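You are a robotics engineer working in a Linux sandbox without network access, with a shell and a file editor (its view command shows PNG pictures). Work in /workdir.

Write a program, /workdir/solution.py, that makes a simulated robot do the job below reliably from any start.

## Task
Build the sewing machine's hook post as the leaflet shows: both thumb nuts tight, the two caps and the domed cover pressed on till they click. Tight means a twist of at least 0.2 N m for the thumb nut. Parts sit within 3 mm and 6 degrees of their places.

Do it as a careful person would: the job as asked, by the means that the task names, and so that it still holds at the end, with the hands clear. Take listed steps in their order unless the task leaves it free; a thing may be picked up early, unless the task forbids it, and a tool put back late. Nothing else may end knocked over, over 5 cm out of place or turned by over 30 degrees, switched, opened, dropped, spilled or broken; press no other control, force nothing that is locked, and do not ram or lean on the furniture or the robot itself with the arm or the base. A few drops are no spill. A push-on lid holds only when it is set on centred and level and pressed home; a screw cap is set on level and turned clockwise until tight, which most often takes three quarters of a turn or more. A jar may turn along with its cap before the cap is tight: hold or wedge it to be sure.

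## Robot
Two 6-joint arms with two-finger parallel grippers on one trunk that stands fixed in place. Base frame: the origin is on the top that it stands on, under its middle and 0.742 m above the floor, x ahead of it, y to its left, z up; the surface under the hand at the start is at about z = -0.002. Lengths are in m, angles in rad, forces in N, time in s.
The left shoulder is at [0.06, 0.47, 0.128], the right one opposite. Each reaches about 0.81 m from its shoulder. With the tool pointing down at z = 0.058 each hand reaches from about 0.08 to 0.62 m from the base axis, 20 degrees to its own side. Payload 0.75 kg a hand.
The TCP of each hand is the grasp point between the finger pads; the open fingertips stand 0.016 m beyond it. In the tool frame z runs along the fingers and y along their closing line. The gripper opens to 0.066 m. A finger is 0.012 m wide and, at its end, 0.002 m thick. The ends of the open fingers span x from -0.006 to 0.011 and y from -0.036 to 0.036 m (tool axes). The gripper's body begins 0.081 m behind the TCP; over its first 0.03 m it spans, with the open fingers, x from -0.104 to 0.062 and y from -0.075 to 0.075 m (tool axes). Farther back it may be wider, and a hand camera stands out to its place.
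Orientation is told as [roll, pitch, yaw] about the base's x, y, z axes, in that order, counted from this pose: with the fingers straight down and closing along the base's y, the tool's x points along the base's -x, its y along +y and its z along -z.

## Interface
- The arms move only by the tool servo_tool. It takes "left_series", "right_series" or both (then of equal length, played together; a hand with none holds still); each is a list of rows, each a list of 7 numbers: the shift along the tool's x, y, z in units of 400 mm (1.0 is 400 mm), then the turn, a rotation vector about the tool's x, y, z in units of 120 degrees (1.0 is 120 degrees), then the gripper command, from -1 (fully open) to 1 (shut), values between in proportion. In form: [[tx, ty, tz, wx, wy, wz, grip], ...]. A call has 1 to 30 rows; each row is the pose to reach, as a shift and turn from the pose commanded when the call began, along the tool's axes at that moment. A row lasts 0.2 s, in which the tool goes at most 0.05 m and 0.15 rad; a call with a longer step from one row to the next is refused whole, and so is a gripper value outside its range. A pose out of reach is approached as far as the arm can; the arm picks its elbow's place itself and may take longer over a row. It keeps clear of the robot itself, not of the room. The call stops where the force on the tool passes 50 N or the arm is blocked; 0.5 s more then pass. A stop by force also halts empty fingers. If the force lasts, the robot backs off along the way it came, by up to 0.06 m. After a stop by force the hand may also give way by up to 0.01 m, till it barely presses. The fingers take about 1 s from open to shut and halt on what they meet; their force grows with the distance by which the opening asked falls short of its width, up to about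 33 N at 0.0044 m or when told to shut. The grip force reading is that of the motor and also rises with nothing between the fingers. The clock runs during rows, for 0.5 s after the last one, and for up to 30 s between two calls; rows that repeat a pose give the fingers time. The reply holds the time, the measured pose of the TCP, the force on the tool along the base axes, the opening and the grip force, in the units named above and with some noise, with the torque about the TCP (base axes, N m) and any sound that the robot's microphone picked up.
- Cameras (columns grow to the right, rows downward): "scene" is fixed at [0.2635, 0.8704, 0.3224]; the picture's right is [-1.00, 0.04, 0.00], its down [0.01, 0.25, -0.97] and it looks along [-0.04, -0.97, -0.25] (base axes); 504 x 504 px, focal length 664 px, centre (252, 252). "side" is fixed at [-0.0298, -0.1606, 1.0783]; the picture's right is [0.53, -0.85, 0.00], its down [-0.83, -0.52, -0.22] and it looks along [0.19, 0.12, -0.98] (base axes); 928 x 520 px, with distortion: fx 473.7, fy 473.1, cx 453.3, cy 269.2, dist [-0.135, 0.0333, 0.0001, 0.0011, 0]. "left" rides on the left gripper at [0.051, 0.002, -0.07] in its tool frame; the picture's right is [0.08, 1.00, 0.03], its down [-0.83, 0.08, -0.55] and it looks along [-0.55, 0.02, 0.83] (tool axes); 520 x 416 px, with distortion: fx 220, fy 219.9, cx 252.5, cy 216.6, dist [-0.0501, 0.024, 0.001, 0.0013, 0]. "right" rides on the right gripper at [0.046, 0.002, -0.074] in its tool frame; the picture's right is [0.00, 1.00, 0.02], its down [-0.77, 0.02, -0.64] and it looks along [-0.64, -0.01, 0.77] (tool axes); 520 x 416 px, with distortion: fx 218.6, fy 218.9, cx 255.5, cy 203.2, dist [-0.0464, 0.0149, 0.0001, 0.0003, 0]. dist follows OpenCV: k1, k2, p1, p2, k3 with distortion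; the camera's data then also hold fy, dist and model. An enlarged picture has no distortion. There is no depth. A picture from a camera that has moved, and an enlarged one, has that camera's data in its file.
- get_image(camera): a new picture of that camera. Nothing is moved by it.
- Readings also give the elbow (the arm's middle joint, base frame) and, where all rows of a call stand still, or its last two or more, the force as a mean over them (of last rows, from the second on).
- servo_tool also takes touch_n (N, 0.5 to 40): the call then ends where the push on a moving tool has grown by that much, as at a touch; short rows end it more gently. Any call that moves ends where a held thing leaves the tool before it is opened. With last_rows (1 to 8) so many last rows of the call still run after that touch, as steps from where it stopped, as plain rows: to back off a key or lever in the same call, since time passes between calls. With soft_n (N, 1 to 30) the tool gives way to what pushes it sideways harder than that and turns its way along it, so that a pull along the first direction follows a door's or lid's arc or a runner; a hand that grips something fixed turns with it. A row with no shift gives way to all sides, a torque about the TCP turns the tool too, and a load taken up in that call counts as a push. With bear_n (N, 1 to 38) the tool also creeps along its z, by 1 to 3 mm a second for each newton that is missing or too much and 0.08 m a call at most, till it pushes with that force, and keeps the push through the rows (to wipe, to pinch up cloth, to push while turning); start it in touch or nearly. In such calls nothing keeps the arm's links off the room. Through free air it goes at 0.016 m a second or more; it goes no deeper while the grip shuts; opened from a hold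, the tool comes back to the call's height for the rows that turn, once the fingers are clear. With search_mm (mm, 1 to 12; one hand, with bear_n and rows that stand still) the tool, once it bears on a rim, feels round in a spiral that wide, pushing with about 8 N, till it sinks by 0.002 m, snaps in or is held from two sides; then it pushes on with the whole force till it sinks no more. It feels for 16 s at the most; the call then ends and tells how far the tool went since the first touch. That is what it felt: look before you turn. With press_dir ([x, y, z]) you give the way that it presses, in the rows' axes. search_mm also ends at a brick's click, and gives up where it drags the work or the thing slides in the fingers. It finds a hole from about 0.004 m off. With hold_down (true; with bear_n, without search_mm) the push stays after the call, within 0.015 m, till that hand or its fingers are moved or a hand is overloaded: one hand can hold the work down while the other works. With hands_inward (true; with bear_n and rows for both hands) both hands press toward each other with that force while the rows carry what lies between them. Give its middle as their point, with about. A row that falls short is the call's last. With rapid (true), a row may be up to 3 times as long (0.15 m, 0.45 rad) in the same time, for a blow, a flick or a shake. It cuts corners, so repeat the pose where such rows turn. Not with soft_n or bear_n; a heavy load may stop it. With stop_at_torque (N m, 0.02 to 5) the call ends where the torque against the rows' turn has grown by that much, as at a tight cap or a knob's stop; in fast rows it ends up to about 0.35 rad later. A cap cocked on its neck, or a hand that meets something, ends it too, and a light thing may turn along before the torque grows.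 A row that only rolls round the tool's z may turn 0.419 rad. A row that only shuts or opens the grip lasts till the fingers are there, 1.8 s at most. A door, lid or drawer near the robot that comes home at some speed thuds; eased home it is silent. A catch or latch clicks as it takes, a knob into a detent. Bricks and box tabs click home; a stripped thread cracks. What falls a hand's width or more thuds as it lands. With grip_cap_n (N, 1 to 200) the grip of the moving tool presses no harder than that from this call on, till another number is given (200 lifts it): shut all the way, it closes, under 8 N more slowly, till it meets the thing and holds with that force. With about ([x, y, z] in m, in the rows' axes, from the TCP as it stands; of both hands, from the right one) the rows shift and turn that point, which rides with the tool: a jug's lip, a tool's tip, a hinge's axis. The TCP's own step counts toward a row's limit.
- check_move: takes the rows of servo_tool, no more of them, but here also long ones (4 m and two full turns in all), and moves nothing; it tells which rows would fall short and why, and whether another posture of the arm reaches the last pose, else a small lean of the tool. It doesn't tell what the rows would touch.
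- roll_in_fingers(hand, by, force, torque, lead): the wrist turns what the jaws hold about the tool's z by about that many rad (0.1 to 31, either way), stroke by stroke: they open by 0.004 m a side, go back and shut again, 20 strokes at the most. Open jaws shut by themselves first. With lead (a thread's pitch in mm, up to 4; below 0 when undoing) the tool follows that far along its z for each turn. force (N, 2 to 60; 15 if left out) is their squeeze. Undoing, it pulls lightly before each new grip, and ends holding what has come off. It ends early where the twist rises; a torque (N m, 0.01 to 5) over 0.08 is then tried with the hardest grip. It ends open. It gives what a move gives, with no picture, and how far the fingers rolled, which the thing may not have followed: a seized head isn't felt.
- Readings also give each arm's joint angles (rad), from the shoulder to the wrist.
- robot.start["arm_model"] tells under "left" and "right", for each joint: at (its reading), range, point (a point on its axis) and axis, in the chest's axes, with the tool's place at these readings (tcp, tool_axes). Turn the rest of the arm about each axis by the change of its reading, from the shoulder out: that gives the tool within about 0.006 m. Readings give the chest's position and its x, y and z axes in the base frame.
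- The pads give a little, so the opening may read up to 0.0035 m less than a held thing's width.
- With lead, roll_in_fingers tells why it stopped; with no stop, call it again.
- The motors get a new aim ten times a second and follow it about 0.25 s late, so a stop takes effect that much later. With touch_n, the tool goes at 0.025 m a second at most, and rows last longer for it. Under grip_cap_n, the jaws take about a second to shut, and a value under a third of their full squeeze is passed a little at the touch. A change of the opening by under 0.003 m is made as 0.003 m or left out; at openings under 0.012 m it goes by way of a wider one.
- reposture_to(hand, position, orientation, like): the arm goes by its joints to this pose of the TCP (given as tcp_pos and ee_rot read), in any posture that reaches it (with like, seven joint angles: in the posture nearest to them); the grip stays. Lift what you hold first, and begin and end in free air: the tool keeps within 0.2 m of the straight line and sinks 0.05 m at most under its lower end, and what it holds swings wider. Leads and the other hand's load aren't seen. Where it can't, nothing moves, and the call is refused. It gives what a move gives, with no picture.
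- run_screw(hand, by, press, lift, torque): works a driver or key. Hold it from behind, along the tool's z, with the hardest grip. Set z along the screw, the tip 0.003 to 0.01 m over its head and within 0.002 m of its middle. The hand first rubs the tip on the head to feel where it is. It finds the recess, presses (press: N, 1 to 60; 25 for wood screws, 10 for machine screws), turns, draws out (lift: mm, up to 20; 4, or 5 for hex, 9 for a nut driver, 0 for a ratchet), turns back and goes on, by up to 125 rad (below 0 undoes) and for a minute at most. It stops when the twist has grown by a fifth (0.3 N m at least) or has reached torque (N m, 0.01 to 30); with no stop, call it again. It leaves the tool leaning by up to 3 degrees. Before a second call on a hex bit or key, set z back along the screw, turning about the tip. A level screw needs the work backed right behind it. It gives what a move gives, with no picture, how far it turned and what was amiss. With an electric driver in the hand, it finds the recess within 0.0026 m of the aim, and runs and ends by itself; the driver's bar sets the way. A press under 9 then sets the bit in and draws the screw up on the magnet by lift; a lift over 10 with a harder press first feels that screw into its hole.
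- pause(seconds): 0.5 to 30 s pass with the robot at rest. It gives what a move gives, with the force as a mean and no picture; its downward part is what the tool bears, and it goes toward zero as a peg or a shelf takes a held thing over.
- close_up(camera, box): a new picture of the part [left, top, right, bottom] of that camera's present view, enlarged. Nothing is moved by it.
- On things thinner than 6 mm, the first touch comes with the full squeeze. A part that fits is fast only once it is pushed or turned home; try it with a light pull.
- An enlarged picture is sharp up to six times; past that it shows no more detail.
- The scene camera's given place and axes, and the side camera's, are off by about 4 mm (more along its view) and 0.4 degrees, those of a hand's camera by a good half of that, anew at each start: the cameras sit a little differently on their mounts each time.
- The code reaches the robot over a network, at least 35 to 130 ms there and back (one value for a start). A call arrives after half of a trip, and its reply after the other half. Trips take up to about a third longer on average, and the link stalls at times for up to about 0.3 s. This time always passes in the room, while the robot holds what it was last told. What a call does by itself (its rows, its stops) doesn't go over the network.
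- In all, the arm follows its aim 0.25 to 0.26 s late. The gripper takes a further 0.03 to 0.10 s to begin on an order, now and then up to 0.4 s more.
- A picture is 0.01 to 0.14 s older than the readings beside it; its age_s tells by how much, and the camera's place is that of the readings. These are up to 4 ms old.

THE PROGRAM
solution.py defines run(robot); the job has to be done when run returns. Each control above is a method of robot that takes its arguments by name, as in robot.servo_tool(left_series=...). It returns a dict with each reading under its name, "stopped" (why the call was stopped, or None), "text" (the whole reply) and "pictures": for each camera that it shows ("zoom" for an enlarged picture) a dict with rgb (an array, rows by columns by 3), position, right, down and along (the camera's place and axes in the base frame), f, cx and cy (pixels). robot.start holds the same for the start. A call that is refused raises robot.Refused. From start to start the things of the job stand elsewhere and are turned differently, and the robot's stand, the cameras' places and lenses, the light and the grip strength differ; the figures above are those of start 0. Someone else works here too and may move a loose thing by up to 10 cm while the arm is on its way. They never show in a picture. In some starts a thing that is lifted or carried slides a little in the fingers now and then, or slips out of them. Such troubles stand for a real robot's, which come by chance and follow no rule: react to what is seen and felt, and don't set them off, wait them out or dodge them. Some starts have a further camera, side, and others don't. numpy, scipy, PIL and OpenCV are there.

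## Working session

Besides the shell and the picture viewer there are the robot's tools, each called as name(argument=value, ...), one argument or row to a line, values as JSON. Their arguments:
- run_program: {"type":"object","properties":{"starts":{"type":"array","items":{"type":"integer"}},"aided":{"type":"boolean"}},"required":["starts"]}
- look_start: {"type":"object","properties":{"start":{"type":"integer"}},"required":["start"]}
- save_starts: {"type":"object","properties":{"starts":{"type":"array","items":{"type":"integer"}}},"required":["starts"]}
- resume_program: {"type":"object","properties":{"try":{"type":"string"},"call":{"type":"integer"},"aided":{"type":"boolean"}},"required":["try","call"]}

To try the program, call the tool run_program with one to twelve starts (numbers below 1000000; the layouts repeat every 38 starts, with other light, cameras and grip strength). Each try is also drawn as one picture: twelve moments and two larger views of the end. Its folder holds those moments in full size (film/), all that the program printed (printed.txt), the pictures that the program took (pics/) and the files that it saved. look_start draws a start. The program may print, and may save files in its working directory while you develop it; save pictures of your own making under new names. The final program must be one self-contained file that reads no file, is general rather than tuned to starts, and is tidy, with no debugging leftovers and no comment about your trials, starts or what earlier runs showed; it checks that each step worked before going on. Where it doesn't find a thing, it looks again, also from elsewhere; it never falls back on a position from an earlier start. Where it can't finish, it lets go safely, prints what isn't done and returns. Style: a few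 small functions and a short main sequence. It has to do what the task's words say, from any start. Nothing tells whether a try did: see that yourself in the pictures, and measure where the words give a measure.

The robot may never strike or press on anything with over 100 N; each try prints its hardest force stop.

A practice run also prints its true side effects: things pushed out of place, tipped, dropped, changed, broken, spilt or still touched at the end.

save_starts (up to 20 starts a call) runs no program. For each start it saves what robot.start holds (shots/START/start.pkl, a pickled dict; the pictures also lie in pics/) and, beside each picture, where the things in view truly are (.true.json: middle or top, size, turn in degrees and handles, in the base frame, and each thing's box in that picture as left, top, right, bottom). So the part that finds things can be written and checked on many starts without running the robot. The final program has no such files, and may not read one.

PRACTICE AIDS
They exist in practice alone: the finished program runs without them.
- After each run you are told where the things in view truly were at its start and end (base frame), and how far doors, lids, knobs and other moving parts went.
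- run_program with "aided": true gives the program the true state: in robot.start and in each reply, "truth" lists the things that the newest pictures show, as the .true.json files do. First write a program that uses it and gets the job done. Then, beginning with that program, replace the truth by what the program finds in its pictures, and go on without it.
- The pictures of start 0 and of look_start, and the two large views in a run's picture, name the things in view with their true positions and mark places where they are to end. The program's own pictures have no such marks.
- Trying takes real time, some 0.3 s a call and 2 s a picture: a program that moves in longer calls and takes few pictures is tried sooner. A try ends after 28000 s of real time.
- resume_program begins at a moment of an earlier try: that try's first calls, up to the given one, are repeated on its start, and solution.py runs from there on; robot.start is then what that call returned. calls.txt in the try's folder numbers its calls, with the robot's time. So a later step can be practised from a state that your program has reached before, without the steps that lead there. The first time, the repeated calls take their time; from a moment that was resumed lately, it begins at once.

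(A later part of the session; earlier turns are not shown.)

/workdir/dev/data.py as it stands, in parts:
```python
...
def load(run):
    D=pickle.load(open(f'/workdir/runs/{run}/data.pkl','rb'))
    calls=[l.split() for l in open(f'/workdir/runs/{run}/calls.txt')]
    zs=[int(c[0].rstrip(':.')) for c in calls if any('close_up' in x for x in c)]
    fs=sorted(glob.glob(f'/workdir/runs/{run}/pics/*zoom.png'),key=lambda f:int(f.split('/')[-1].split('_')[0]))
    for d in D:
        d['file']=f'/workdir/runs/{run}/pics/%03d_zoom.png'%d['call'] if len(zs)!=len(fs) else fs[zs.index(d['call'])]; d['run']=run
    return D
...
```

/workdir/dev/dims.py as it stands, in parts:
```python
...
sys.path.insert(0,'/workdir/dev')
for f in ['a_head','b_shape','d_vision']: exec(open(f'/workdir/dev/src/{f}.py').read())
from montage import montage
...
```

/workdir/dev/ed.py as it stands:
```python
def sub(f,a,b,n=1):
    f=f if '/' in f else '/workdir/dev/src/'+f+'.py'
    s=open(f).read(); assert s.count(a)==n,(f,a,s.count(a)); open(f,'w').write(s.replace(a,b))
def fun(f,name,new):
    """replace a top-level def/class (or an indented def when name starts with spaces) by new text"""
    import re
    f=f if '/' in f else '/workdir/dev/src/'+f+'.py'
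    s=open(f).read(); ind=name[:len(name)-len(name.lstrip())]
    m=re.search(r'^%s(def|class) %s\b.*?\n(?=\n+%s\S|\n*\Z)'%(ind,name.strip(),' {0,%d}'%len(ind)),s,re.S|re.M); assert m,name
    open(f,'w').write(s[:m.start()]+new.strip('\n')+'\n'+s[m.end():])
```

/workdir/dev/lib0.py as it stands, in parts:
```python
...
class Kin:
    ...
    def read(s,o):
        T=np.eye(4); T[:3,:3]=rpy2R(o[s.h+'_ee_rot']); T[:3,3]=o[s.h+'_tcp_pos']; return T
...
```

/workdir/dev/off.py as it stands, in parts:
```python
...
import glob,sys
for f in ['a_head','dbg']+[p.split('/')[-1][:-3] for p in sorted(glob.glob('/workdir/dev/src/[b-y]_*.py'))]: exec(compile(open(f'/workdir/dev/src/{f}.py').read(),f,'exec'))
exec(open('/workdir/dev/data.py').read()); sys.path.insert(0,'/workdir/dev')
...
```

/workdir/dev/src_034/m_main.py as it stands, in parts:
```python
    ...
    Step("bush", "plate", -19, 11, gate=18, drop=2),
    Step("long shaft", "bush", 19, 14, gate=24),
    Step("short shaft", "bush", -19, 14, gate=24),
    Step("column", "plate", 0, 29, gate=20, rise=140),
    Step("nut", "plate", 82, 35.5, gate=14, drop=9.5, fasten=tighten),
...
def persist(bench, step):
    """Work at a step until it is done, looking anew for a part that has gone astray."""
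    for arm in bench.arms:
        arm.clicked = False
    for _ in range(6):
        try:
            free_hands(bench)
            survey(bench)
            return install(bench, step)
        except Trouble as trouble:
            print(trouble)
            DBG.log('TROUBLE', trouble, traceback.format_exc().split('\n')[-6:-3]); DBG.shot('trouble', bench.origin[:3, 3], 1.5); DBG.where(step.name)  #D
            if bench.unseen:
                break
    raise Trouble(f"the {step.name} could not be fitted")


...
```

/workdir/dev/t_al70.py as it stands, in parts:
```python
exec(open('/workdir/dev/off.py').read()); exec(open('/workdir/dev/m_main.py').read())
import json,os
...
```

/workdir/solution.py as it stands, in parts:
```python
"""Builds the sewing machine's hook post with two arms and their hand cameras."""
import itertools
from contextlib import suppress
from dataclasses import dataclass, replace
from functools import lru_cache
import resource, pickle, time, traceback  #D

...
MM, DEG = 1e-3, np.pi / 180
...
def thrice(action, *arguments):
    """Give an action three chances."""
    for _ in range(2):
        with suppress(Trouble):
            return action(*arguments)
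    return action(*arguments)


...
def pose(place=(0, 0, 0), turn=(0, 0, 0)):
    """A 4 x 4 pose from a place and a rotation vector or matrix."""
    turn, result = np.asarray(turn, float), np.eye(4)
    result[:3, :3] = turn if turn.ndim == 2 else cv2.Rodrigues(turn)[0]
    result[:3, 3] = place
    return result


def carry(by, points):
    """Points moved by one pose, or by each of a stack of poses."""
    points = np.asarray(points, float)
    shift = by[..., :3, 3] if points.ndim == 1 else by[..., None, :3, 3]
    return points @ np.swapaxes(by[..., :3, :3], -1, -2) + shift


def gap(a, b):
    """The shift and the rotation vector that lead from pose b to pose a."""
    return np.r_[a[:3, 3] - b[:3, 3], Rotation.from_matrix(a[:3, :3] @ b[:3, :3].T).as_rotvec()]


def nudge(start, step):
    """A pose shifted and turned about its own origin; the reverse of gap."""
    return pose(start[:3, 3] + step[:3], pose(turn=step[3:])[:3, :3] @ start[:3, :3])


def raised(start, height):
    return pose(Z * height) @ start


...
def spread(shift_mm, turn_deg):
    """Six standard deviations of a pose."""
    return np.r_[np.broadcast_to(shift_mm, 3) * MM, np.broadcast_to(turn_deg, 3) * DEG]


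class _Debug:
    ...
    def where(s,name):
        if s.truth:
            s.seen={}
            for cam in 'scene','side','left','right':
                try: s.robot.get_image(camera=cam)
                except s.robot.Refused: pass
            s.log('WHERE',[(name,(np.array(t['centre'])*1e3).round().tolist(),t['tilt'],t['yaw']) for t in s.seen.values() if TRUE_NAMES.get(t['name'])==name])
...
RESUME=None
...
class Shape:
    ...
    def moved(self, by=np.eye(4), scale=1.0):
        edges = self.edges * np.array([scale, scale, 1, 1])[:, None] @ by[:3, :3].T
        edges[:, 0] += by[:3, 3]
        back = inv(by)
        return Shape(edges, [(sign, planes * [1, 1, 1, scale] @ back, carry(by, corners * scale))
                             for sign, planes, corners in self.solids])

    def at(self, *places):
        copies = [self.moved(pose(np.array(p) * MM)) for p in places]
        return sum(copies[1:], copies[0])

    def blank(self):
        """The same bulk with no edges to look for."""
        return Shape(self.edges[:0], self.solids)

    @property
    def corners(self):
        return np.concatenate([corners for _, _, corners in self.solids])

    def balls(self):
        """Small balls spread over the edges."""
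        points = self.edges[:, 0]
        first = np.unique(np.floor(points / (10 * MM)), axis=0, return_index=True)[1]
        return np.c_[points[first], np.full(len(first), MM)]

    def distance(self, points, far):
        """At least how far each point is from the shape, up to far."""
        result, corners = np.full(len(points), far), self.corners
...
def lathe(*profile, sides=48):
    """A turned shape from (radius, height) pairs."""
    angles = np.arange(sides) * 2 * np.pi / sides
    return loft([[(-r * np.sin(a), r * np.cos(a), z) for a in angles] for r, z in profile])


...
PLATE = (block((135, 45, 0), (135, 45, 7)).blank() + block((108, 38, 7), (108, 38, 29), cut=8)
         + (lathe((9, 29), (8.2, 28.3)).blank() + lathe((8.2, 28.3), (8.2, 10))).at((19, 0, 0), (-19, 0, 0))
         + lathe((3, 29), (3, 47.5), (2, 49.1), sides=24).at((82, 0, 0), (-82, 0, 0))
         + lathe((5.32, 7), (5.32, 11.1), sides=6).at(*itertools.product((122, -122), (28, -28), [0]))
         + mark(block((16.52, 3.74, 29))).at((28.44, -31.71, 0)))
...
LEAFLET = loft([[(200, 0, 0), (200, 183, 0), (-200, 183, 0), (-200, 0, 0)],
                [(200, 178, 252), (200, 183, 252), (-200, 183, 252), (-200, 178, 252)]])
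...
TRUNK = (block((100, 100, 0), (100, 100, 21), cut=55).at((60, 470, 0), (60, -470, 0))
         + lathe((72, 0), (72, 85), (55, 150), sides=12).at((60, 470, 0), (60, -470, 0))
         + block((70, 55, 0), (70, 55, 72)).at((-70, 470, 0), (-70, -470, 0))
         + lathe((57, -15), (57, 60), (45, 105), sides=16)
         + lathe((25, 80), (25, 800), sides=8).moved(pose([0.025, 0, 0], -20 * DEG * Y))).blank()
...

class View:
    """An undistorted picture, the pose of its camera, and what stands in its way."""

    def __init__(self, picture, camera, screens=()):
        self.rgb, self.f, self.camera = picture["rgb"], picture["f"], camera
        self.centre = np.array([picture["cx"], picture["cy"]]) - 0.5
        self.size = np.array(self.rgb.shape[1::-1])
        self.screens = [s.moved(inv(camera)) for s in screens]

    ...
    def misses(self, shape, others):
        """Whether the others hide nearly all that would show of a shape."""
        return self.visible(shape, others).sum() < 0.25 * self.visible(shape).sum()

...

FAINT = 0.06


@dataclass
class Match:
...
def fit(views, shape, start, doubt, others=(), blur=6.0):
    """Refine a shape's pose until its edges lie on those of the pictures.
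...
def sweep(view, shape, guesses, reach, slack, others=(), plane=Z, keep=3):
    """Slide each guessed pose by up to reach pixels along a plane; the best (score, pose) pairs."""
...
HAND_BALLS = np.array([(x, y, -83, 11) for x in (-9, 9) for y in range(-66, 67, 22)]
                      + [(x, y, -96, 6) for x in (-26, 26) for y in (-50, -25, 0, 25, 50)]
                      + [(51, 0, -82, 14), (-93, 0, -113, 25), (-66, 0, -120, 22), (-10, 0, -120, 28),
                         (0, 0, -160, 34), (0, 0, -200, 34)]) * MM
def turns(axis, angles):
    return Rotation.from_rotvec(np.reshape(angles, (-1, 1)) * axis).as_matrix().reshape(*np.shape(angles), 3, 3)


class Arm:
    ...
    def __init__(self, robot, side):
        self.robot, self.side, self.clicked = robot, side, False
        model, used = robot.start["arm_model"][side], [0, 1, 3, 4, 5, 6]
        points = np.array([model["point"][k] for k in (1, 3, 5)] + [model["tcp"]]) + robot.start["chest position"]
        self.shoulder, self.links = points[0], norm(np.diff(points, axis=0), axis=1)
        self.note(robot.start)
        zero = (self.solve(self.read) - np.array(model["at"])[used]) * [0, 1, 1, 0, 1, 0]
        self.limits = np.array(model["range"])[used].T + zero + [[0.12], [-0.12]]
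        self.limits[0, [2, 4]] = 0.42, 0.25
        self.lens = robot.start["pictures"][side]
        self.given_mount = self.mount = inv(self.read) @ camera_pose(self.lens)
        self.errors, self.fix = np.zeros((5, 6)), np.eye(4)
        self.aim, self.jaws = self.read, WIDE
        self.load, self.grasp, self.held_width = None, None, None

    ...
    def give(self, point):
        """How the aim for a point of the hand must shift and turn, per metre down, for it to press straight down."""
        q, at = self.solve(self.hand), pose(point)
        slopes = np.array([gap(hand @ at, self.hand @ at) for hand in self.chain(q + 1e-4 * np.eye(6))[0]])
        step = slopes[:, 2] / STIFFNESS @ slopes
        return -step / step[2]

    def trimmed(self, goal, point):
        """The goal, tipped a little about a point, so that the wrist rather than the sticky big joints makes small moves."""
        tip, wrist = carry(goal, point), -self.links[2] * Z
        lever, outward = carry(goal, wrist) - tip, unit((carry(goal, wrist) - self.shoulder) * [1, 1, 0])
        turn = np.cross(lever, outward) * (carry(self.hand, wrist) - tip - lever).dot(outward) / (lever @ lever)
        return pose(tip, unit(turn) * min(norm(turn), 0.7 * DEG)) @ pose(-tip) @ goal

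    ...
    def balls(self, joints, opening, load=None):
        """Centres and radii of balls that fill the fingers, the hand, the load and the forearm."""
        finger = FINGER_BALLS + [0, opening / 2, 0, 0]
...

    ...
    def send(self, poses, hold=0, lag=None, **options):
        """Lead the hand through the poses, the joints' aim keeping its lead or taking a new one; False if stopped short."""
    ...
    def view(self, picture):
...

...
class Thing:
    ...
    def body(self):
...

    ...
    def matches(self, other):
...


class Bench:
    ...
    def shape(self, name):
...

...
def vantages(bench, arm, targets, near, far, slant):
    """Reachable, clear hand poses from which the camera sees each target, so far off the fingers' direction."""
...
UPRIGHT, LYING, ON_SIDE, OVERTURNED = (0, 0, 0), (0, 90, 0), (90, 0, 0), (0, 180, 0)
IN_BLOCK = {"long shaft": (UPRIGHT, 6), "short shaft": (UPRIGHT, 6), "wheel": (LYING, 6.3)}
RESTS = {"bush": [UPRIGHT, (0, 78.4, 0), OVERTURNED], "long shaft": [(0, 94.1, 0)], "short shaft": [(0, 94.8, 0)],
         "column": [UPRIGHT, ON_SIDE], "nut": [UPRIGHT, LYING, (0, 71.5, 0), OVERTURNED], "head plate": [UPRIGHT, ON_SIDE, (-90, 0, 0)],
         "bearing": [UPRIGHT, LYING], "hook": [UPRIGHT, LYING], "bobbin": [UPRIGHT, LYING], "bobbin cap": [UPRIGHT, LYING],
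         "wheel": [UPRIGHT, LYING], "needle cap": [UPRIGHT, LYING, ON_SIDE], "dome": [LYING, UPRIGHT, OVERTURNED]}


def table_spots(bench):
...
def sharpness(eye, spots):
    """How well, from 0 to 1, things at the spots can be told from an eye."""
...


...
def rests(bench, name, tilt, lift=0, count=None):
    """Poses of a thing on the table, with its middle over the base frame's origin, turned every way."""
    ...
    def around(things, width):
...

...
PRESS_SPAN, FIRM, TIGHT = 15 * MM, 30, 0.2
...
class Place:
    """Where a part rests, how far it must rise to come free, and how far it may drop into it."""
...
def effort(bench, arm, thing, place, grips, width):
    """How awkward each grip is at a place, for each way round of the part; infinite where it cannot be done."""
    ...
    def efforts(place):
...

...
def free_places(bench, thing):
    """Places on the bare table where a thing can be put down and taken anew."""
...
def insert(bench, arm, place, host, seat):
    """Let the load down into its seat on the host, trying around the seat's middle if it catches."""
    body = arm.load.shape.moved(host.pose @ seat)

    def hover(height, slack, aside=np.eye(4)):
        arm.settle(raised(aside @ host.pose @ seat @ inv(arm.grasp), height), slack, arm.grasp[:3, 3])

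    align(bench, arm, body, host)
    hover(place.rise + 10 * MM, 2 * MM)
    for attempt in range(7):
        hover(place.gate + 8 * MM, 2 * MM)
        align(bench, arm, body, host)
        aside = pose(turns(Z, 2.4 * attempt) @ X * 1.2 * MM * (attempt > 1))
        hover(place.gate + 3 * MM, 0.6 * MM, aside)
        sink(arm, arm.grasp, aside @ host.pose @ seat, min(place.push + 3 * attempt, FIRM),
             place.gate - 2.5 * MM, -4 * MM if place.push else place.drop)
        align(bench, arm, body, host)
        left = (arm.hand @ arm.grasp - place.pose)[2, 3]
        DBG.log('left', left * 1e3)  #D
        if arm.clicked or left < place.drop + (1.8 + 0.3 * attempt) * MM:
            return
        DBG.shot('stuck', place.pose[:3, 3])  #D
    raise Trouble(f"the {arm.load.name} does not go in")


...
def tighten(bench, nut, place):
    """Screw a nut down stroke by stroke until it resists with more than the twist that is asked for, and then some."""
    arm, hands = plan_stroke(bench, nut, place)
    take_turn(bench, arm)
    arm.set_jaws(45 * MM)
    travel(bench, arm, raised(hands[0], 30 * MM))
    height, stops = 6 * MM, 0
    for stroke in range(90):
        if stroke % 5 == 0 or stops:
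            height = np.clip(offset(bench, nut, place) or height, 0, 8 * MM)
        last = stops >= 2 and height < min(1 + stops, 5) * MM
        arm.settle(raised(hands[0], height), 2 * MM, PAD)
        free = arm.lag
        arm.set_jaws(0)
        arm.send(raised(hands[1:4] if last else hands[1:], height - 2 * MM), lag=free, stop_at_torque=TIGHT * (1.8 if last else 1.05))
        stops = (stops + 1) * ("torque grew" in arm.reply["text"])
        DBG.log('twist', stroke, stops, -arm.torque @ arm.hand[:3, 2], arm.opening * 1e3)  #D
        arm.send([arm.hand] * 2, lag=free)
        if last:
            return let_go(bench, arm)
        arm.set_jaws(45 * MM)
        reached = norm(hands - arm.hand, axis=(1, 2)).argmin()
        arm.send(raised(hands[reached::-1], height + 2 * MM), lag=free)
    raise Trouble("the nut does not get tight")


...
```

```bash
cd /workdir; dev/vf 037 | cut -c5-125; dev/sk 037_start89 3 3| cut -c1-330; dev/sk 037_start95 10 10 | cut -c1-260; dev/sk 037_start102 0 1 | cut -c1-260
```

```text
start84 last step 14 snaps [11, 13, 14] other [] nuts [('23', '0', '0.2714'), ('17', '3', '0.004412')] ['1@201 the bush i
start86 last step 14 snaps [11, 13, 14] other [] nuts [('25', '3', '-0.3086'), ('25', '3', '-0.2489')] ['0@129 the bush i
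start88 last step 14 snaps [11, 13, 14] other [] nuts [('17', '3', '-0.227'), ('22', '3', '-0.4645')] ['7@739 the head pl
start89 last step 14 snaps [11, 13, 14] other [] nuts [('23', '3', '-0.1328'), ('30', '0', '0.4252')] ['3@491 the short s
start95 last step 14 snaps [11, 13, 14] other [] nuts [('36', '3', '-0.2569'), ('23', '3', '-0.103')] ['7@887 the head pl
start96 last step 14 snaps [11, 13, 14] other [] nuts [('29', '3', '-0.115'), ('22', '0', '0.2701')] []
start97 last step 14 snaps [11, 13, 14] other [] nuts [('23', '0', '0.07732'), ('23', '3', '-0.1073')] ['7@813 the head p
start99 last step 14 snaps [11, 13, 14] other [] nuts [('33', '0', '0.2348'), ('27', '3', '-0.1102')] ['3@265 the short s
start102 last step 14 snaps [11, 13, 14] other [] nuts [('19', '3', '-0.2029'), ('22', '3', '-0.1904')] ['0@147 the finge
start103 last step 14 snaps [11, 13, 14] other [] nuts [('28', '0', '0.2648'), ('28', '3', '-0.1372')] []

288 plan short shaft 2.051 via 0 right 2 lean 45 pre0.63 pre0.64 w9.6/10.3 L(0.76 x-1.2 z1.0 r-33) 28.4:0 26.6:0 22.9:1 20.6:1 17.4:0 12.8:1 11.6:0 7.8:0 5.3:1 1.8:1 1.9:3 1.9:6(-0,-3) 2.0:8 2.0:8 =1.9 @325
      26.5:0 26.4:3(-2,-1) 26.5:4(-2,-2) 26.4:4(-2,-1) 26.4:7(-1,-1) =26.9 @348
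      27.2:0 27.2:2 27.5:4(-2,-3) 27.4:6(-1,-2) =27.8 @365
      27.5:-1 24.3:-2(2,0) 23.5:1(2,-0) 19.6:0 17.9:0 18.0:2 17.6:4(-1,-2) 17.5:6 17.6:11(-2,1) 17.4:14(-2,2) 17.3:18(-2,1) =17.5 @389
      L(0.54 x-0.1 z-0.2 r-7) 27.9:-3 26.1:-2 25.2:-1(-2,0) 23.9:0 22.1:0 21.4:-1 19.1:1(1,1) 17.2:4 16.8:7 16.7:12 16.6:14 16.3:18(-0,3) 15.6:20(-1,3) L(0.59 x0.8 z-0.7 r39) =16.3 @414
      L(0.55 x-0.1 z-0.3 r-8) 26.3:0 25.4:0(1,-2) 21.6:0 19.4:0 16.8:1 16.6:4(-1,-2) 16.3:6(-1,-1) 15.9:8(-2,0) 15.7:9(-1,1) 15.4:15(-2,1) 15.2:19(-2,1) 14.2:21(-1,3) 12.4:22(-1,4) 10.5:24(-1,3) L(0.53 x2.1 z-3.1 r23) =13.9 @442
      L(0.47 x-0.0 z-0.7 r-16) 26.8:-1 27.0:0 22.9:0(2,1) 21.6:0 17.7:1 15.1:0 14.1:0 14.0:3(-2,-1) 13.4:5(-2,-1) 13.3:10(-3,1) 12.4:14(-3,3) 12.1:16(-4,3) 11.4:19(-2,3) -24.7:3(13,14) L(0.15 x1.6 z0.7 r-22) =-23.4 @475
      A(0.80 -0.5,-2.2,0.5) C(0.14 3.1) A(0.75 0.2,-2.0,0.5) C(0.20 -5.3) C(0.68 -24.1) C(0.80 -24.0) !!491 the short shaft is not in its place  <WHERE [('short shaft', [199.0, 91.0, 5.0], 95, -175.0)]> <SURVEY 8 [('bobbin cap', 61)]>
591 plan short shaft 3.983 via 0 left 1 lean -75 pre0.75 pre0.76 w9.6/10.3 <stopped in row 13 (left hand): the held thing left the tool; the commanded pose > !!610 the short shaft has slipped out of the fingers  <WHERE [('short shaft', [192.0, 90.0, 5.0], 95, -159.0)]> <SURVEY 3 [('bobbin cap', 61)]>
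657 plan short shaft 4.657 via 0 left 1 lean 60 pre0.67 pre0.71 w9.6/10.3 L(0.80 x-0.8 z-1.4 r32) 26.7:1 24.6:2 19.9:0 17.8:1 13.4:0 10.9:1 8.5:0 5.7:0 3.5:1 0.8:2 0.8:6 0.4:11(-2,1) =1.7 @695
      C(0.62 -0.3)

1079 plan bobbin inf via 0 left 0 lean -90 !!1079 the bobbin seems to lie where no hand can take it  <WHERE [('bobbin', [180.0, -96.0, 5.0], 0, 175.0)]> <SURVEY 2 []>
1108 plan bobbin 0.8285 via 0 right 1 lean -15 pre0.69 pre0.73 w24.8/26.1 19.4:2 17.3:3 13.5:0 10.2:3 8.1:2 5.0:3 1.9:3 =1.8 @1140
      C(0.76 -0.9)

132 plan bush 1.285 via 0 left 0 lean -15 pre0.83 pre0.83 w0.0/22.5 !!147 the fingers missed the bush  <WHERE [('bush', [366.0, -144.0, 11.0], 0, 2.0), ('bush', [461.0, -7.0, 11.0], 0, -125.0)]>
156 plan bush 1.463 via 0 left 0 lean 15 pre0.15 !!160 the bush is not where it was  <WHERE [('bush', [366.0, -144.0, 11.0], 0, 2.0), ('bush', [461.0, -7.0, 11.0], 0, -125.0)]> <SURVEY 2 []>
191 plan bush 1.562 via 0 left 0 lean -30 pre0.78 pre0.81 w21.3/22.5 19.0:2 16.2:4 14.5:2 11.6:3 9.5:2 5.6:3 2.2:2 0.2:4 0.2:9 0.2:14 =-0.3 @224
      C(0.81 -0.1)
228 plan bush 1.459 via 0 right 2 lean -30 pre0.84 pre0.83 w21.3/22.5 20.8:2 16.1:2 14.3:0 11.3:2 8.7:2 4.2:3 2.9:3 0.4:3 0.3:10 0.2:9 0.3:12 =-0.3 @263
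      C(0.83 -0.1)
```

```bash
cd /workdir && python3 - <<'E'
exec(open('dev/ed.py').read())
M='/workdir/dev/m_main.py'
sub(M,'19, 14, gate=24)','19, 14, gate=24, drop=2)',2)
sub(M,'gate=20, rise=140)','gate=20, drop=1, rise=140)')
sub('k_work','(1.8 + 0.3 * attempt) * MM','(2.2 + 0.25 * attempt) * MM')
sub(M,'''    except Trouble as trouble:
        print(f"{trouble}; not done:"''','''    except (Trouble, ValueError) as trouble:
        print(f"{trouble}; not done:"''')
E
cat dev/build.py; python3 dev/build.py dev/m_main.py final; cat > dev/lint.py <<'E'
import ast,builtins,collections,re
src=open('/workdir/solution.py').read(); t=ast.parse(src)
loads=collections.Counter(n.id for n in ast.walk(t) if isinstance(n,ast.Name) and isinstance(n.ctx,ast.Load))
attrs=collections.Counter(n.attr for n in ast.walk(t) if isinstance(n,ast.Attribute) and isinstance(n.ctx,ast.Load))
defs=set()
for n in ast.walk(t):
    if isinstance(n,(ast.FunctionDef,ast.ClassDef)):
        defs.add(n.name)
        if not loads[n.name] and not attrs[n.name] and not n.name.startswith('__'): print('unused def',n.name)
    if isinstance(n,ast.alias):
        k=n.asname or n.name; defs.add(k)
        if not loads[k]: print('unused import',k)
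    if isinstance(n,ast.Name) and isinstance(n.ctx,ast.Store): defs.add(n.id)
    if isinstance(n,ast.arg): defs.add(n.arg)
    if isinstance(n,ast.ExceptHandler): defs.add(n.name)
    if isinstance(n,ast.Attribute) and isinstance(n.ctx,ast.Store) and not attrs[n.attr]: print('unused attr',n.attr)
    if isinstance(n,ast.FunctionDef):
        L={m.id for m in ast.walk(n) if isinstance(m,ast.Name) and isinstance(m.ctx,ast.Load)}
        S={m.id for m in ast.walk(n) if isinstance(m,ast.Name) and isinstance(m.ctx,ast.Store)}|{a.arg for a in n.args.args}
        if S-L-{'_','self'}: print('unused local',n.name,S-L-{'_','self'})
for n in t.body:
    if isinstance(n,ast.Assign):
        for m in ast.walk(n):
            if isinstance(m,ast.Name) and isinstance(m.ctx,ast.Store) and not loads[m.id]: print('unused global',m.id)
print('undefined',set(loads)-defs-set(dir(builtins)))
F=[(n.end_lineno-n.lineno+1,n.name) for n in ast.walk(t) if isinstance(n,ast.FunctionDef)]
print(len(F),'functions; longest',sorted(F)[-6:]); print('long lines',collections.Counter(len(l)//10*10 for l in src.split('\n') if len(l)>=120))
print([l.strip() for l in src.split('\n') if re.search(r'DBG|RESUME|open\(|truth|#(?! ---)',l)]); print('blank runs',len(re.findall(r'\n{4,}',src)))
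E
python3 dev/lint.py
```

```text
import sys,glob,re
# usage: build.py main.py [final]
fs=sorted(f for f in glob.glob('/workdir/dev/src/[a-y]_*.py'))
final=sys.argv[2:]==['final']
src=''.join(open(f).read() for f in fs[:1]+([] if final else ['/workdir/dev/src/dbg.py'])+fs[1:]+[sys.argv[1]])
if final: src=re.sub(r'\n{4,}','\n\n\n',''.join(l for l in src.splitlines(True) if not l.rstrip().endswith('#D')))
if sys.argv[2:] and not final: f=glob.glob('/workdir/runs/%s/state_%02d_*.pkl'%(sys.argv[2],int(sys.argv[3])))[0]; print(f); src=src.replace('RESUME=None','RESUME=%r'%f)
compile(src,'solution.py','exec'); open('/workdir/solution.py','w').write(src); print(len(src.splitlines()),'lines')
1703 lines
unused def torque
undefined set()
158 functions; longest [(22, 'sweep'), (23, 'locate'), (23, 'tighten'), (24, 'plan'), (25, 'sink'), (29, 'route')]
long lines Counter({120: 31, 130: 12})
['except Lost:  # it may well have dropped into its place; the next look tells']
blank runs 0
```

```bash
cd /workdir && python3 - <<'E'
exec(open('dev/ed.py').read())
sub('e_arm','''    @property
    def torque(self):
        return np.array(self.reply[self.side + "_ft_torque"])

''','')
sub('k_work','-arm.torque @','-np.array(arm.reply[arm.side + "_ft_torque"]) @')
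sub('e_arm','self.given_mount = self.mount =','self.given_mount = self.seen_mount = self.mount =')
sub('d_vision','''FAINT = 0.06


''','')
sub('d_vision','''class View:''','''FAINT = 0.06


class View:''')
sub('a_head','''"""Builds the sewing machine's hook post with two arms and their hand cameras."""''','''"""Builds the sewing machine's hook post with two arms and their hand cameras.

Both arms are first calibrated against the base plate, and the loose parts are found by matching
their edges in pictures from several sides. Then each part is taken, set in and checked in the
leaflet's order; the nuts are turned until they resist, and the caps pressed until they click.
"""''')
E
python3 dev/build.py dev/m_main.py final; cp solution.py /tmp/before.py; grep -n '.\{121,\}' dev/src/[a-y]_*.py dev/m_main.py | grep -v '#D$' | sed 's#dev/src/##; s#\.py##'
```

```text
1704 lines
c_parts:4:    return lathe((3, 0), (4.9, 2), (4.9, 24), (13.3, 24), (13.3, 34), (4.9, 34), (4.9, length - 2), (3, length), sides=32)
c_parts:16:    "bush": lathe((7.1, 0), (7.95, 0.8), (7.95, 18), (11.5, 18), (11.5, 26.5), (11, 27), (6.2, 27), (5.15, 26), (5.15, 0)),
c_parts:49:NO_GO = TRUNK + (lathe((116, 0), (116, 95), sides=24) + lathe((65, 92), (65, 230), sides=12)).at((60, 470, 0), (60, -470, 0)).blank()
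e_arm:89:        """The goal, tipped a little about a point, so that the wrist rather than the sticky big joints makes small moves."""
e_arm:110:        local = np.concatenate([np.c_[finger, finger * [1, -1, 1, 1]].reshape(-1, 4), HAND_BALLS] + ([load.balls()] if load else []))
e_arm:140:        """Lead the hand through the poses, the joints' aim keeping its lead or taking a new one; False if stopped short."""
e_arm:225:            piece, cover = (cv2.warpAffine(image, warp, 3 * size) for image in (tile["rgb"], np.ones(tile["rgb"].shape[:2])))
e_arm:227:            canvas[cover > 0.99] = 0.8 * piece if share == 1 else np.minimum(piece * old.mean(0) / piece.mean(0) + 0.5, 255)
f_bench:25:        return any(a.shape.distance(carry(inv(a.pose), [b.middle]), 0.1)[0] < allowed for a, b in [(self, other), (other, self)])
f_bench:122:        effort = np.r_[0, np.max([shifts / 0.035, twists / 0.13, abs(np.diff(joints, axis=0)).max(1) / 0.16], 0).cumsum()]
f_bench:124:        if arm.send(hands[np.searchsorted(effort, marks - 1e-9)], hold=2) or norm(gap(goal, arm.hand) / spread(25, 8)) < 1:
f_bench:184:            matches += [fit([view], PLATE, guess, spread(20, 4), blur=8) for _, guess in sweep(view, PLATE, guesses, 90, 3, keep=10)]
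f_bench:223:                off = np.einsum("nij,nj->ni", weights, np.c_[off[:, :3, 3], Rotation.from_matrix(off[:, :3, :3]).as_rotvec()])
h_survey:12:         "column": [UPRIGHT, ON_SIDE], "nut": [UPRIGHT, LYING, (0, 71.5, 0), OVERTURNED], "head plate": [UPRIGHT, ON_SIDE, (-90, 0, 0)],
h_survey:13:         "bearing": [UPRIGHT, LYING], "hook": [UPRIGHT, LYING], "bobbin": [UPRIGHT, LYING], "bobbin cap": [UPRIGHT, LYING],
h_survey:19:    spots = carry(bench.origin, list(itertools.product(np.arange(-0.6, 0.61, 0.03), np.arange(-0.39, 0.37, 0.03), [0.01])))
h_survey:20:    return spots[np.minimum(TRUNK.distance(spots, 0.01), LEAFLET.moved(bench.origin @ pose(0.18 * Y), 0.55).distance(spots, 0.01)) > 0]
h_survey:34:        for hand in vantages(bench, arm, bench.random.choice(spots, 600, p=worth / worth.sum()), 0.24, 0.44, 35 * DEG)[:90]:
h_survey:36:            gains = worth * (abs(x) < 1.05 * z) * (abs(y) < 0.8 * z) * sharpness(eye, spots) * np.sqrt(abs(z) / norm([x, y, z], axis=0))
h_survey:62:    fronts, halves, slope, options = np.arange(0.135, 0.2, 0.004), np.arange(0.1, 0.32, 0.003), np.array([0, 0.205, 0.29]), []
h_survey:67:        scores = np.where(abs(halves[:, None] + halves - 0.415) < 0.035, (foot + left)[:, :, None] + right[:, None], -np.inf)
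h_survey:116:    own, around = (cv2.remap(view.tone, p[None].astype(np.float32), None, cv2.INTER_LINEAR)[0] + 5 for p in (inner, outer))
h_survey:120:    return np.exp(-((ratio.mean() - light) / 0.8) ** 4 - ((ratio[0] - ratio[2] - red) / (0.25 + 0.3 * max(red, 0))) ** 4)
h_survey:124:    """How much a picture speaks for (above 0) or against a thing near a guess, with what length of edge, and the thing as seen."""
h_survey:166:            + [Thing("wheel", bench.shape("wheel"), t.pose @ slot) for t in bench.known + things if t.name == "wheel block"])
h_survey:219:        views.append(thrice(overview, bench, spots, likely * 0.2 ** looks + 10 * around(hints, 0.045) * 0.3 ** looks, views))
j_plan:103:        table = np.array([efforts(place).min(1) + (place.host is None) * (1 - abs(place.pose[2, 2])) for place in places])
j_plan:120:    spots = np.array([(x, y, bench.level + 8 * MM) for x in np.arange(0.1, 0.5, 0.02) for y in np.arange(-0.3, 0.31, 0.02)])
j_plan:125:        poses += [pose(spot * [1, 1, 0]) @ rest for tilt in RESTS[thing.name] for rest in rests(bench, thing.name, tilt, count=10)]
j_plan:152:    costs = np.array([effort(bench, arm, thing, Place(place.pose, 15 * MM), grips, span - 8 * MM) for arm in bench.arms])
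k_work:60:        guesses = [pad @ pose([x * MM, 0, z * MM], Y * a * DEG) for x in (-4, 0, 4) for z in (-4, 0, 4, 8) for a in range(-32, 33, 4)]
k_work:69:    """Correct the hand's pose, and that of its load, by a picture of the work around a body and of the part that bears it."""
k_work:111:        step = 0.6 * gap(arm.trimmed(raised(target, left) @ inv(tip), tip[:3, 3]) @ tip, now) + more * arm.give(tip[:3, 3])
k_work:116:        if not arm.send([nudge(now, step * share) @ inv(tip) @ wrist @ pose(turn=0.008 * (wound > 0) * turn) @ inv(wrist)
k_work:152:    ways = np.min([effort(bench, arm, thing, replace(place, drop=place.drop + extra * MM), grip[None], arm.opening) + extra / 2
k_work:191:        guesses += [nudge(guess, np.r_[0, 0, 0, cock]) for guess in guesses[2:] for cock in turns(Z, np.arange(6)) @ X * 16 * DEG]
k_work:196:    if match.quality < least or norm(miss[:2]) > 4 * MM or miss[2] < -3 * MM or view.misses(thing.shape.moved(match.pose), [work]):
k_work:261:        arm.send(raised(hands[1:4] if last else hands[1:], height - 2 * MM), lag=free, stop_at_torque=TIGHT * (1.8 if last else 1.05))
dev/m_main:17:        return bench.origin @ pose(np.array([self.x, 0, self.z]) * MM * bench.scale, Y * np.pi / 2 * (self.name == "wheel"))
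dev/m_main:81:    places = [replace(place, drop=3 * MM) for place in free_places(bench, arm.load)] + [Place(arm.load.pose, arm.load.rise)]
```

```bash
cd /workdir && cp -r dev/src dev/src_037 && cp dev/m_main.py dev/src_037/ && cat > /tmp/wrap.py <<'E'
import collections
R=collections.defaultdict(dict)
def L(f,n,t): R[f][n]=t
L('c_parts',4,'''    return lathe((3, 0), (4.9, 2), (4.9, 24), (13.3, 24), (13.3, 34), (4.9, 34),
                 (4.9, length - 2), (3, length), sides=32)''')
L('c_parts',16,'''    "bush": lathe((7.1, 0), (7.95, 0.8), (7.95, 18), (11.5, 18), (11.5, 26.5), (11, 27),
                  (6.2, 27), (5.15, 26), (5.15, 0)),''')
L('c_parts',49,'''NO_GO = TRUNK + (lathe((116, 0), (116, 95), sides=24)
                 + lathe((65, 92), (65, 230), sides=12)).at((60, 470, 0), (60, -470, 0)).blank()''')
L('e_arm',89,'''        """The goal, tipped a little about a point, so that small moves come from the wrist, which sticks least."""''')
L('e_arm',110,'''        fingers = np.c_[finger, finger * [1, -1, 1, 1]].reshape(-1, 4)
        local = np.concatenate([fingers, HAND_BALLS] + ([load.balls()] if load else []))''')
L('e_arm',140,'''        """Lead the hand through the poses, the aim keeping its lead or taking a new one; False if stopped short."""''')
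L('e_arm',225,'''            piece = cv2.warpAffine(tile["rgb"], warp, 3 * size)
            covered = cv2.warpAffine(np.ones(tile["rgb"].shape[:2]), warp, 3 * size) > 0.99''')
L('e_arm',226,'''            piece, old = piece[covered], canvas[covered]''')
L('e_arm',227,'''            canvas[covered] = 0.8 * piece if share == 1 else np.minimum(piece * old.mean(0) / piece.mean(0) + 0.5, 255)''')
L('f_bench',25,'''        return any(a.shape.distance(carry(inv(a.pose), [b.middle]), 0.1)[0] < allowed
                   for a, b in [(self, other), (other, self)])''')
L('f_bench',122,'''        swings = abs(np.diff(joints, axis=0)).max(1)
        rows = np.r_[0, np.max([shifts / 0.035, twists / 0.13, swings / 0.16], 0).cumsum()]''')
L('f_bench',123,'''        marks = np.searchsorted(rows, np.linspace(0, rows[-1], int(rows[-1]) + 2)[1:] - 1e-9)''')
L('f_bench',124,'''        if arm.send(hands[marks], hold=2) or norm(gap(goal, arm.hand) / spread(25, 8)) < 1:''')
L('f_bench',184,'''            for _, guess in sweep(view, PLATE, guesses, 90, 3, keep=10):
                matches.append(fit([view], PLATE, guess, spread(20, 4), blur=8))''')
L('f_bench',223,'''                off = np.c_[off[:, :3, 3], Rotation.from_matrix(off[:, :3, :3]).as_rotvec()]
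                off = np.einsum("nij,nj->ni", weights, off)''')
L('h_survey',11,'''RESTS = {
    "bush": [UPRIGHT, (0, 78.4, 0), OVERTURNED],
    "long shaft": [(0, 94.1, 0)],
    "short shaft": [(0, 94.8, 0)],''')
L('h_survey',12,'''    "column": [UPRIGHT, ON_SIDE],
    "nut": [UPRIGHT, LYING, (0, 71.5, 0), OVERTURNED],
    "head plate": [UPRIGHT, ON_SIDE, (-90, 0, 0)],''')
L('h_survey',13,'''    **dict.fromkeys(["bearing", "hook", "bobbin", "bobbin cap", "wheel"], [UPRIGHT, LYING]),''')
L('h_survey',14,'''    "needle cap": [UPRIGHT, LYING, ON_SIDE],
    "dome": [LYING, UPRIGHT, OVERTURNED],
}''')
L('h_survey',19,'''    grid = itertools.product(np.arange(-0.6, 0.61, 0.03), np.arange(-0.39, 0.37, 0.03), [0.01])
    spots, leaflet = carry(bench.origin, list(grid)), LEAFLET.moved(bench.origin @ pose(0.18 * Y), 0.55)''')
L('h_survey',20,'''    return spots[np.minimum(TRUNK.distance(spots, 0.01), leaflet.distance(spots, 0.01)) > 0]''')
L('h_survey',34,'''        targets = bench.random.choice(spots, 600, p=worth / worth.sum())
        for hand in vantages(bench, arm, targets, 0.24, 0.44, 35 * DEG)[:90]:''')
L('h_survey',36,'''            central = (abs(x) < 1.05 * z) * (abs(y) < 0.8 * z) * np.sqrt(abs(z) / norm([x, y, z], axis=0))
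            gains = worth * central * sharpness(eye, spots)''')
L('h_survey',62,'''    fronts, halves = np.arange(0.135, 0.2, 0.004), np.arange(0.1, 0.32, 0.003)
    plausible, slope, options = abs(halves[:, None] + halves - 0.415) < 0.035, np.array([0, 0.205, 0.29]), []''')
L('h_survey',67,'''        scores = np.where(plausible, (foot + left)[:, :, None] + right[:, None], -np.inf)''')
L('h_survey',116,'''    own, around = (cv2.remap(view.tone, pixels[None].astype(np.float32), None, cv2.INTER_LINEAR)[0] + 5
                   for pixels in (inner, outer))''')
L('h_survey',120,'''    misses = (ratio.mean() - light) / 0.8, (ratio[0] - ratio[2] - red) / (0.25 + 0.3 * max(red, 0))
    return np.exp(-sum(miss ** 4 for miss in misses))''')
L('h_survey',124,'''    """How much a picture speaks for (above 0) or against a guess, with what length of edge, and the thing as seen."""''')
L('h_survey',166,'''            + [Thing("wheel", bench.shape("wheel"), t.pose @ slot)
               for t in bench.known + things if t.name == "wheel block"])''')
L('h_survey',219,'''        worth = likely * 0.2 ** looks + 10 * around(hints, 0.045) * 0.3 ** looks
        views.append(thrice(overview, bench, spots, worth, views))''')
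L('j_plan',103,'''        table = np.array([efforts(place).min(1) + (place.host is None) * (1 - abs(place.pose[2, 2]))
                          for place in places])''')
L('j_plan',120,'''    grid = itertools.product(np.arange(0.1, 0.5, 0.02), np.arange(-0.3, 0.31, 0.02), [bench.level + 8 * MM])
    spots = np.array(list(grid))''')
L('j_plan',125,'''        for tilt in RESTS[thing.name]:
            poses += [pose(spot * [1, 1, 0]) @ rest for rest in rests(bench, thing.name, tilt, count=10)]''')
L('j_plan',152,'''    costs = np.array([effort(bench, arm, thing, Place(place.pose, 15 * MM), grips, span - 8 * MM)
                      for arm in bench.arms])''')
L('k_work',60,'''        guesses = [pad @ pose([x * MM, 0, z * MM], Y * a * DEG)
                   for x in (-4, 0, 4) for z in (-4, 0, 4, 8) for a in range(-32, 33, 4)]''')
L('k_work',69,'''    """Correct the poses of the hand, its load and the host by a picture of the work around a body."""''')
L('k_work',111,'''        goal = arm.trimmed(raised(target, left) @ inv(tip), tip[:3, 3]) @ tip
        step = 0.6 * gap(goal, now) + more * arm.give(tip[:3, 3])''')
L('k_work',116,'''        wobbles = [wrist @ pose(turn=0.008 * (wound > 0) * turn) @ inv(wrist) for turn in circle]''')
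L('k_work',117,'''        if not arm.send([nudge(now, step * share) @ inv(tip) @ wobble for share, wobble in zip(phases, wobbles)]):''')
L('k_work',152,'''    ways = np.min([effort(bench, arm, thing, replace(place, drop=place.drop + extra * MM), grip[None], arm.opening)''')
L('k_work',153,'''                   + extra / 2 for extra in (0, 2, 6)], axis=0)''')
L('k_work',191,'''        cocks = turns(Z, np.arange(6)) @ X * 16 * DEG
        guesses += [nudge(guess, np.r_[0, 0, 0, cock]) for guess in guesses[2:] for cock in cocks]''')
L('k_work',196,'''    hidden = view.misses(thing.shape.moved(match.pose), [work])
    if hidden or match.quality < least or norm(miss[:2]) > 4 * MM or miss[2] < -3 * MM:''')
L('k_work',261,'''        swept, limit = (hands[1:4], 1.8 * TIGHT) if last else (hands[1:], 1.05 * TIGHT)
        arm.send(raised(swept, height - 2 * MM), lag=free, stop_at_torque=limit)''')
L('../m_main',17,'''        turn = Y * np.pi / 2 * (self.name == "wheel")
        return bench.origin @ pose(np.array([self.x, 0, self.z]) * MM * bench.scale, turn)''')
L('../m_main',81,'''    places = [replace(place, drop=3 * MM) for place in free_places(bench, arm.load)]
    places.append(Place(arm.load.pose, arm.load.rise))''')
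for f,d in R.items():
    p=f'/workdir/dev/src/{f}.py'; ls=open(p).read().split('\n')
    for n,t in d.items():
        if len(ls[n-1])<=120: print(f,n,ls[n-1])
        ls[n-1]=t
    open(p,'w').write('\n'.join(ls))
E
python3 /tmp/wrap.py; python3 dev/build.py dev/m_main.py; python3 dev/build.py dev/m_main.py final; python3 dev/lint.py; awk 'length>120' solution.py; tail -62 solution.py
```

```text
e_arm 226             piece, old = piece[cover > 0.99], canvas[cover > 0.99]
f_bench 123         marks = np.linspace(0, effort[-1], int(effort[-1]) + 2)[1:]
h_survey 11 RESTS = {"bush": [UPRIGHT, (0, 78.4, 0), OVERTURNED], "long shaft": [(0, 94.1, 0)], "short shaft": [(0, 94.8, 0)],
h_survey 14          "wheel": [UPRIGHT, LYING], "needle cap": [UPRIGHT, LYING, ON_SIDE], "dome": [LYING, UPRIGHT, OVERTURNED]}
k_work 117                          for share, turn in zip(phases, circle)]):
k_work 153                    for extra in (0, 2, 6)], axis=0)
1867 lines
1739 lines
undefined set()
157 functions; longest [(23, 'find_leaflet'), (23, 'locate'), (24, 'tighten'), (25, 'plan'), (26, 'sink'), (29, 'route')]
long lines Counter({120: 3})
['except Lost:  # it may well have dropped into its place; the next look tells']
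blank runs 0


def put_aside(bench, arm):
    """Draw what the hand holds straight up out of the work, and put it down on the table."""
    rise_clear(arm, bench.obstacles(arm, [arm.load]), arm.opening)
    places = [replace(place, drop=3 * MM) for place in free_places(bench, arm.load)]
    places.append(Place(arm.load.pose, arm.load.rise))
    put(bench, arm, min(places, key=lambda p: effort(bench, arm, arm.load, p, inv(arm.grasp)[None], arm.opening).min()))


def free_hands(bench):
    for arm in bench.arms:
        try:
            if arm.load and not arm.clicked:
                put_aside(bench, arm)
        finally:
            if arm.jaws < WIDE:
                let_go(bench, arm)


def persist(bench, step):
    """Work at a step until it is done, looking anew for a part that has gone astray."""
    for arm in bench.arms:
        arm.clicked = False
    for _ in range(6):
        try:
            free_hands(bench)
            survey(bench)
            return install(bench, step)
        except Trouble as trouble:
            print(trouble)
            if bench.unseen:
                break
    raise Trouble(f"the {step.name} could not be fitted")


def prepare(bench):
    calibrate(bench)
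    names = [step.name for step in STEPS] + ["shaft block", "wheel block"]
    bench.loose = [Thing(name, bench.shape(name), bench.origin, astray=True) for name in names]
    survey(bench)


def withdraw(bench):
    """Leave the bench with both hands empty and clear."""
    for action in free_hands, take_turn:
        try:
            action(bench)
        except Trouble as trouble:
            print(trouble)


def run(robot):
    bench, steps = Bench(robot), list(STEPS)
    try:
        prepare(bench)
        while steps:
            persist(bench, steps[0])
            steps.pop(0)
    except (Trouble, ValueError) as trouble:
        print(f"{trouble}; not done:", ", ".join(step.name for step in steps))
    withdraw(bench)
```

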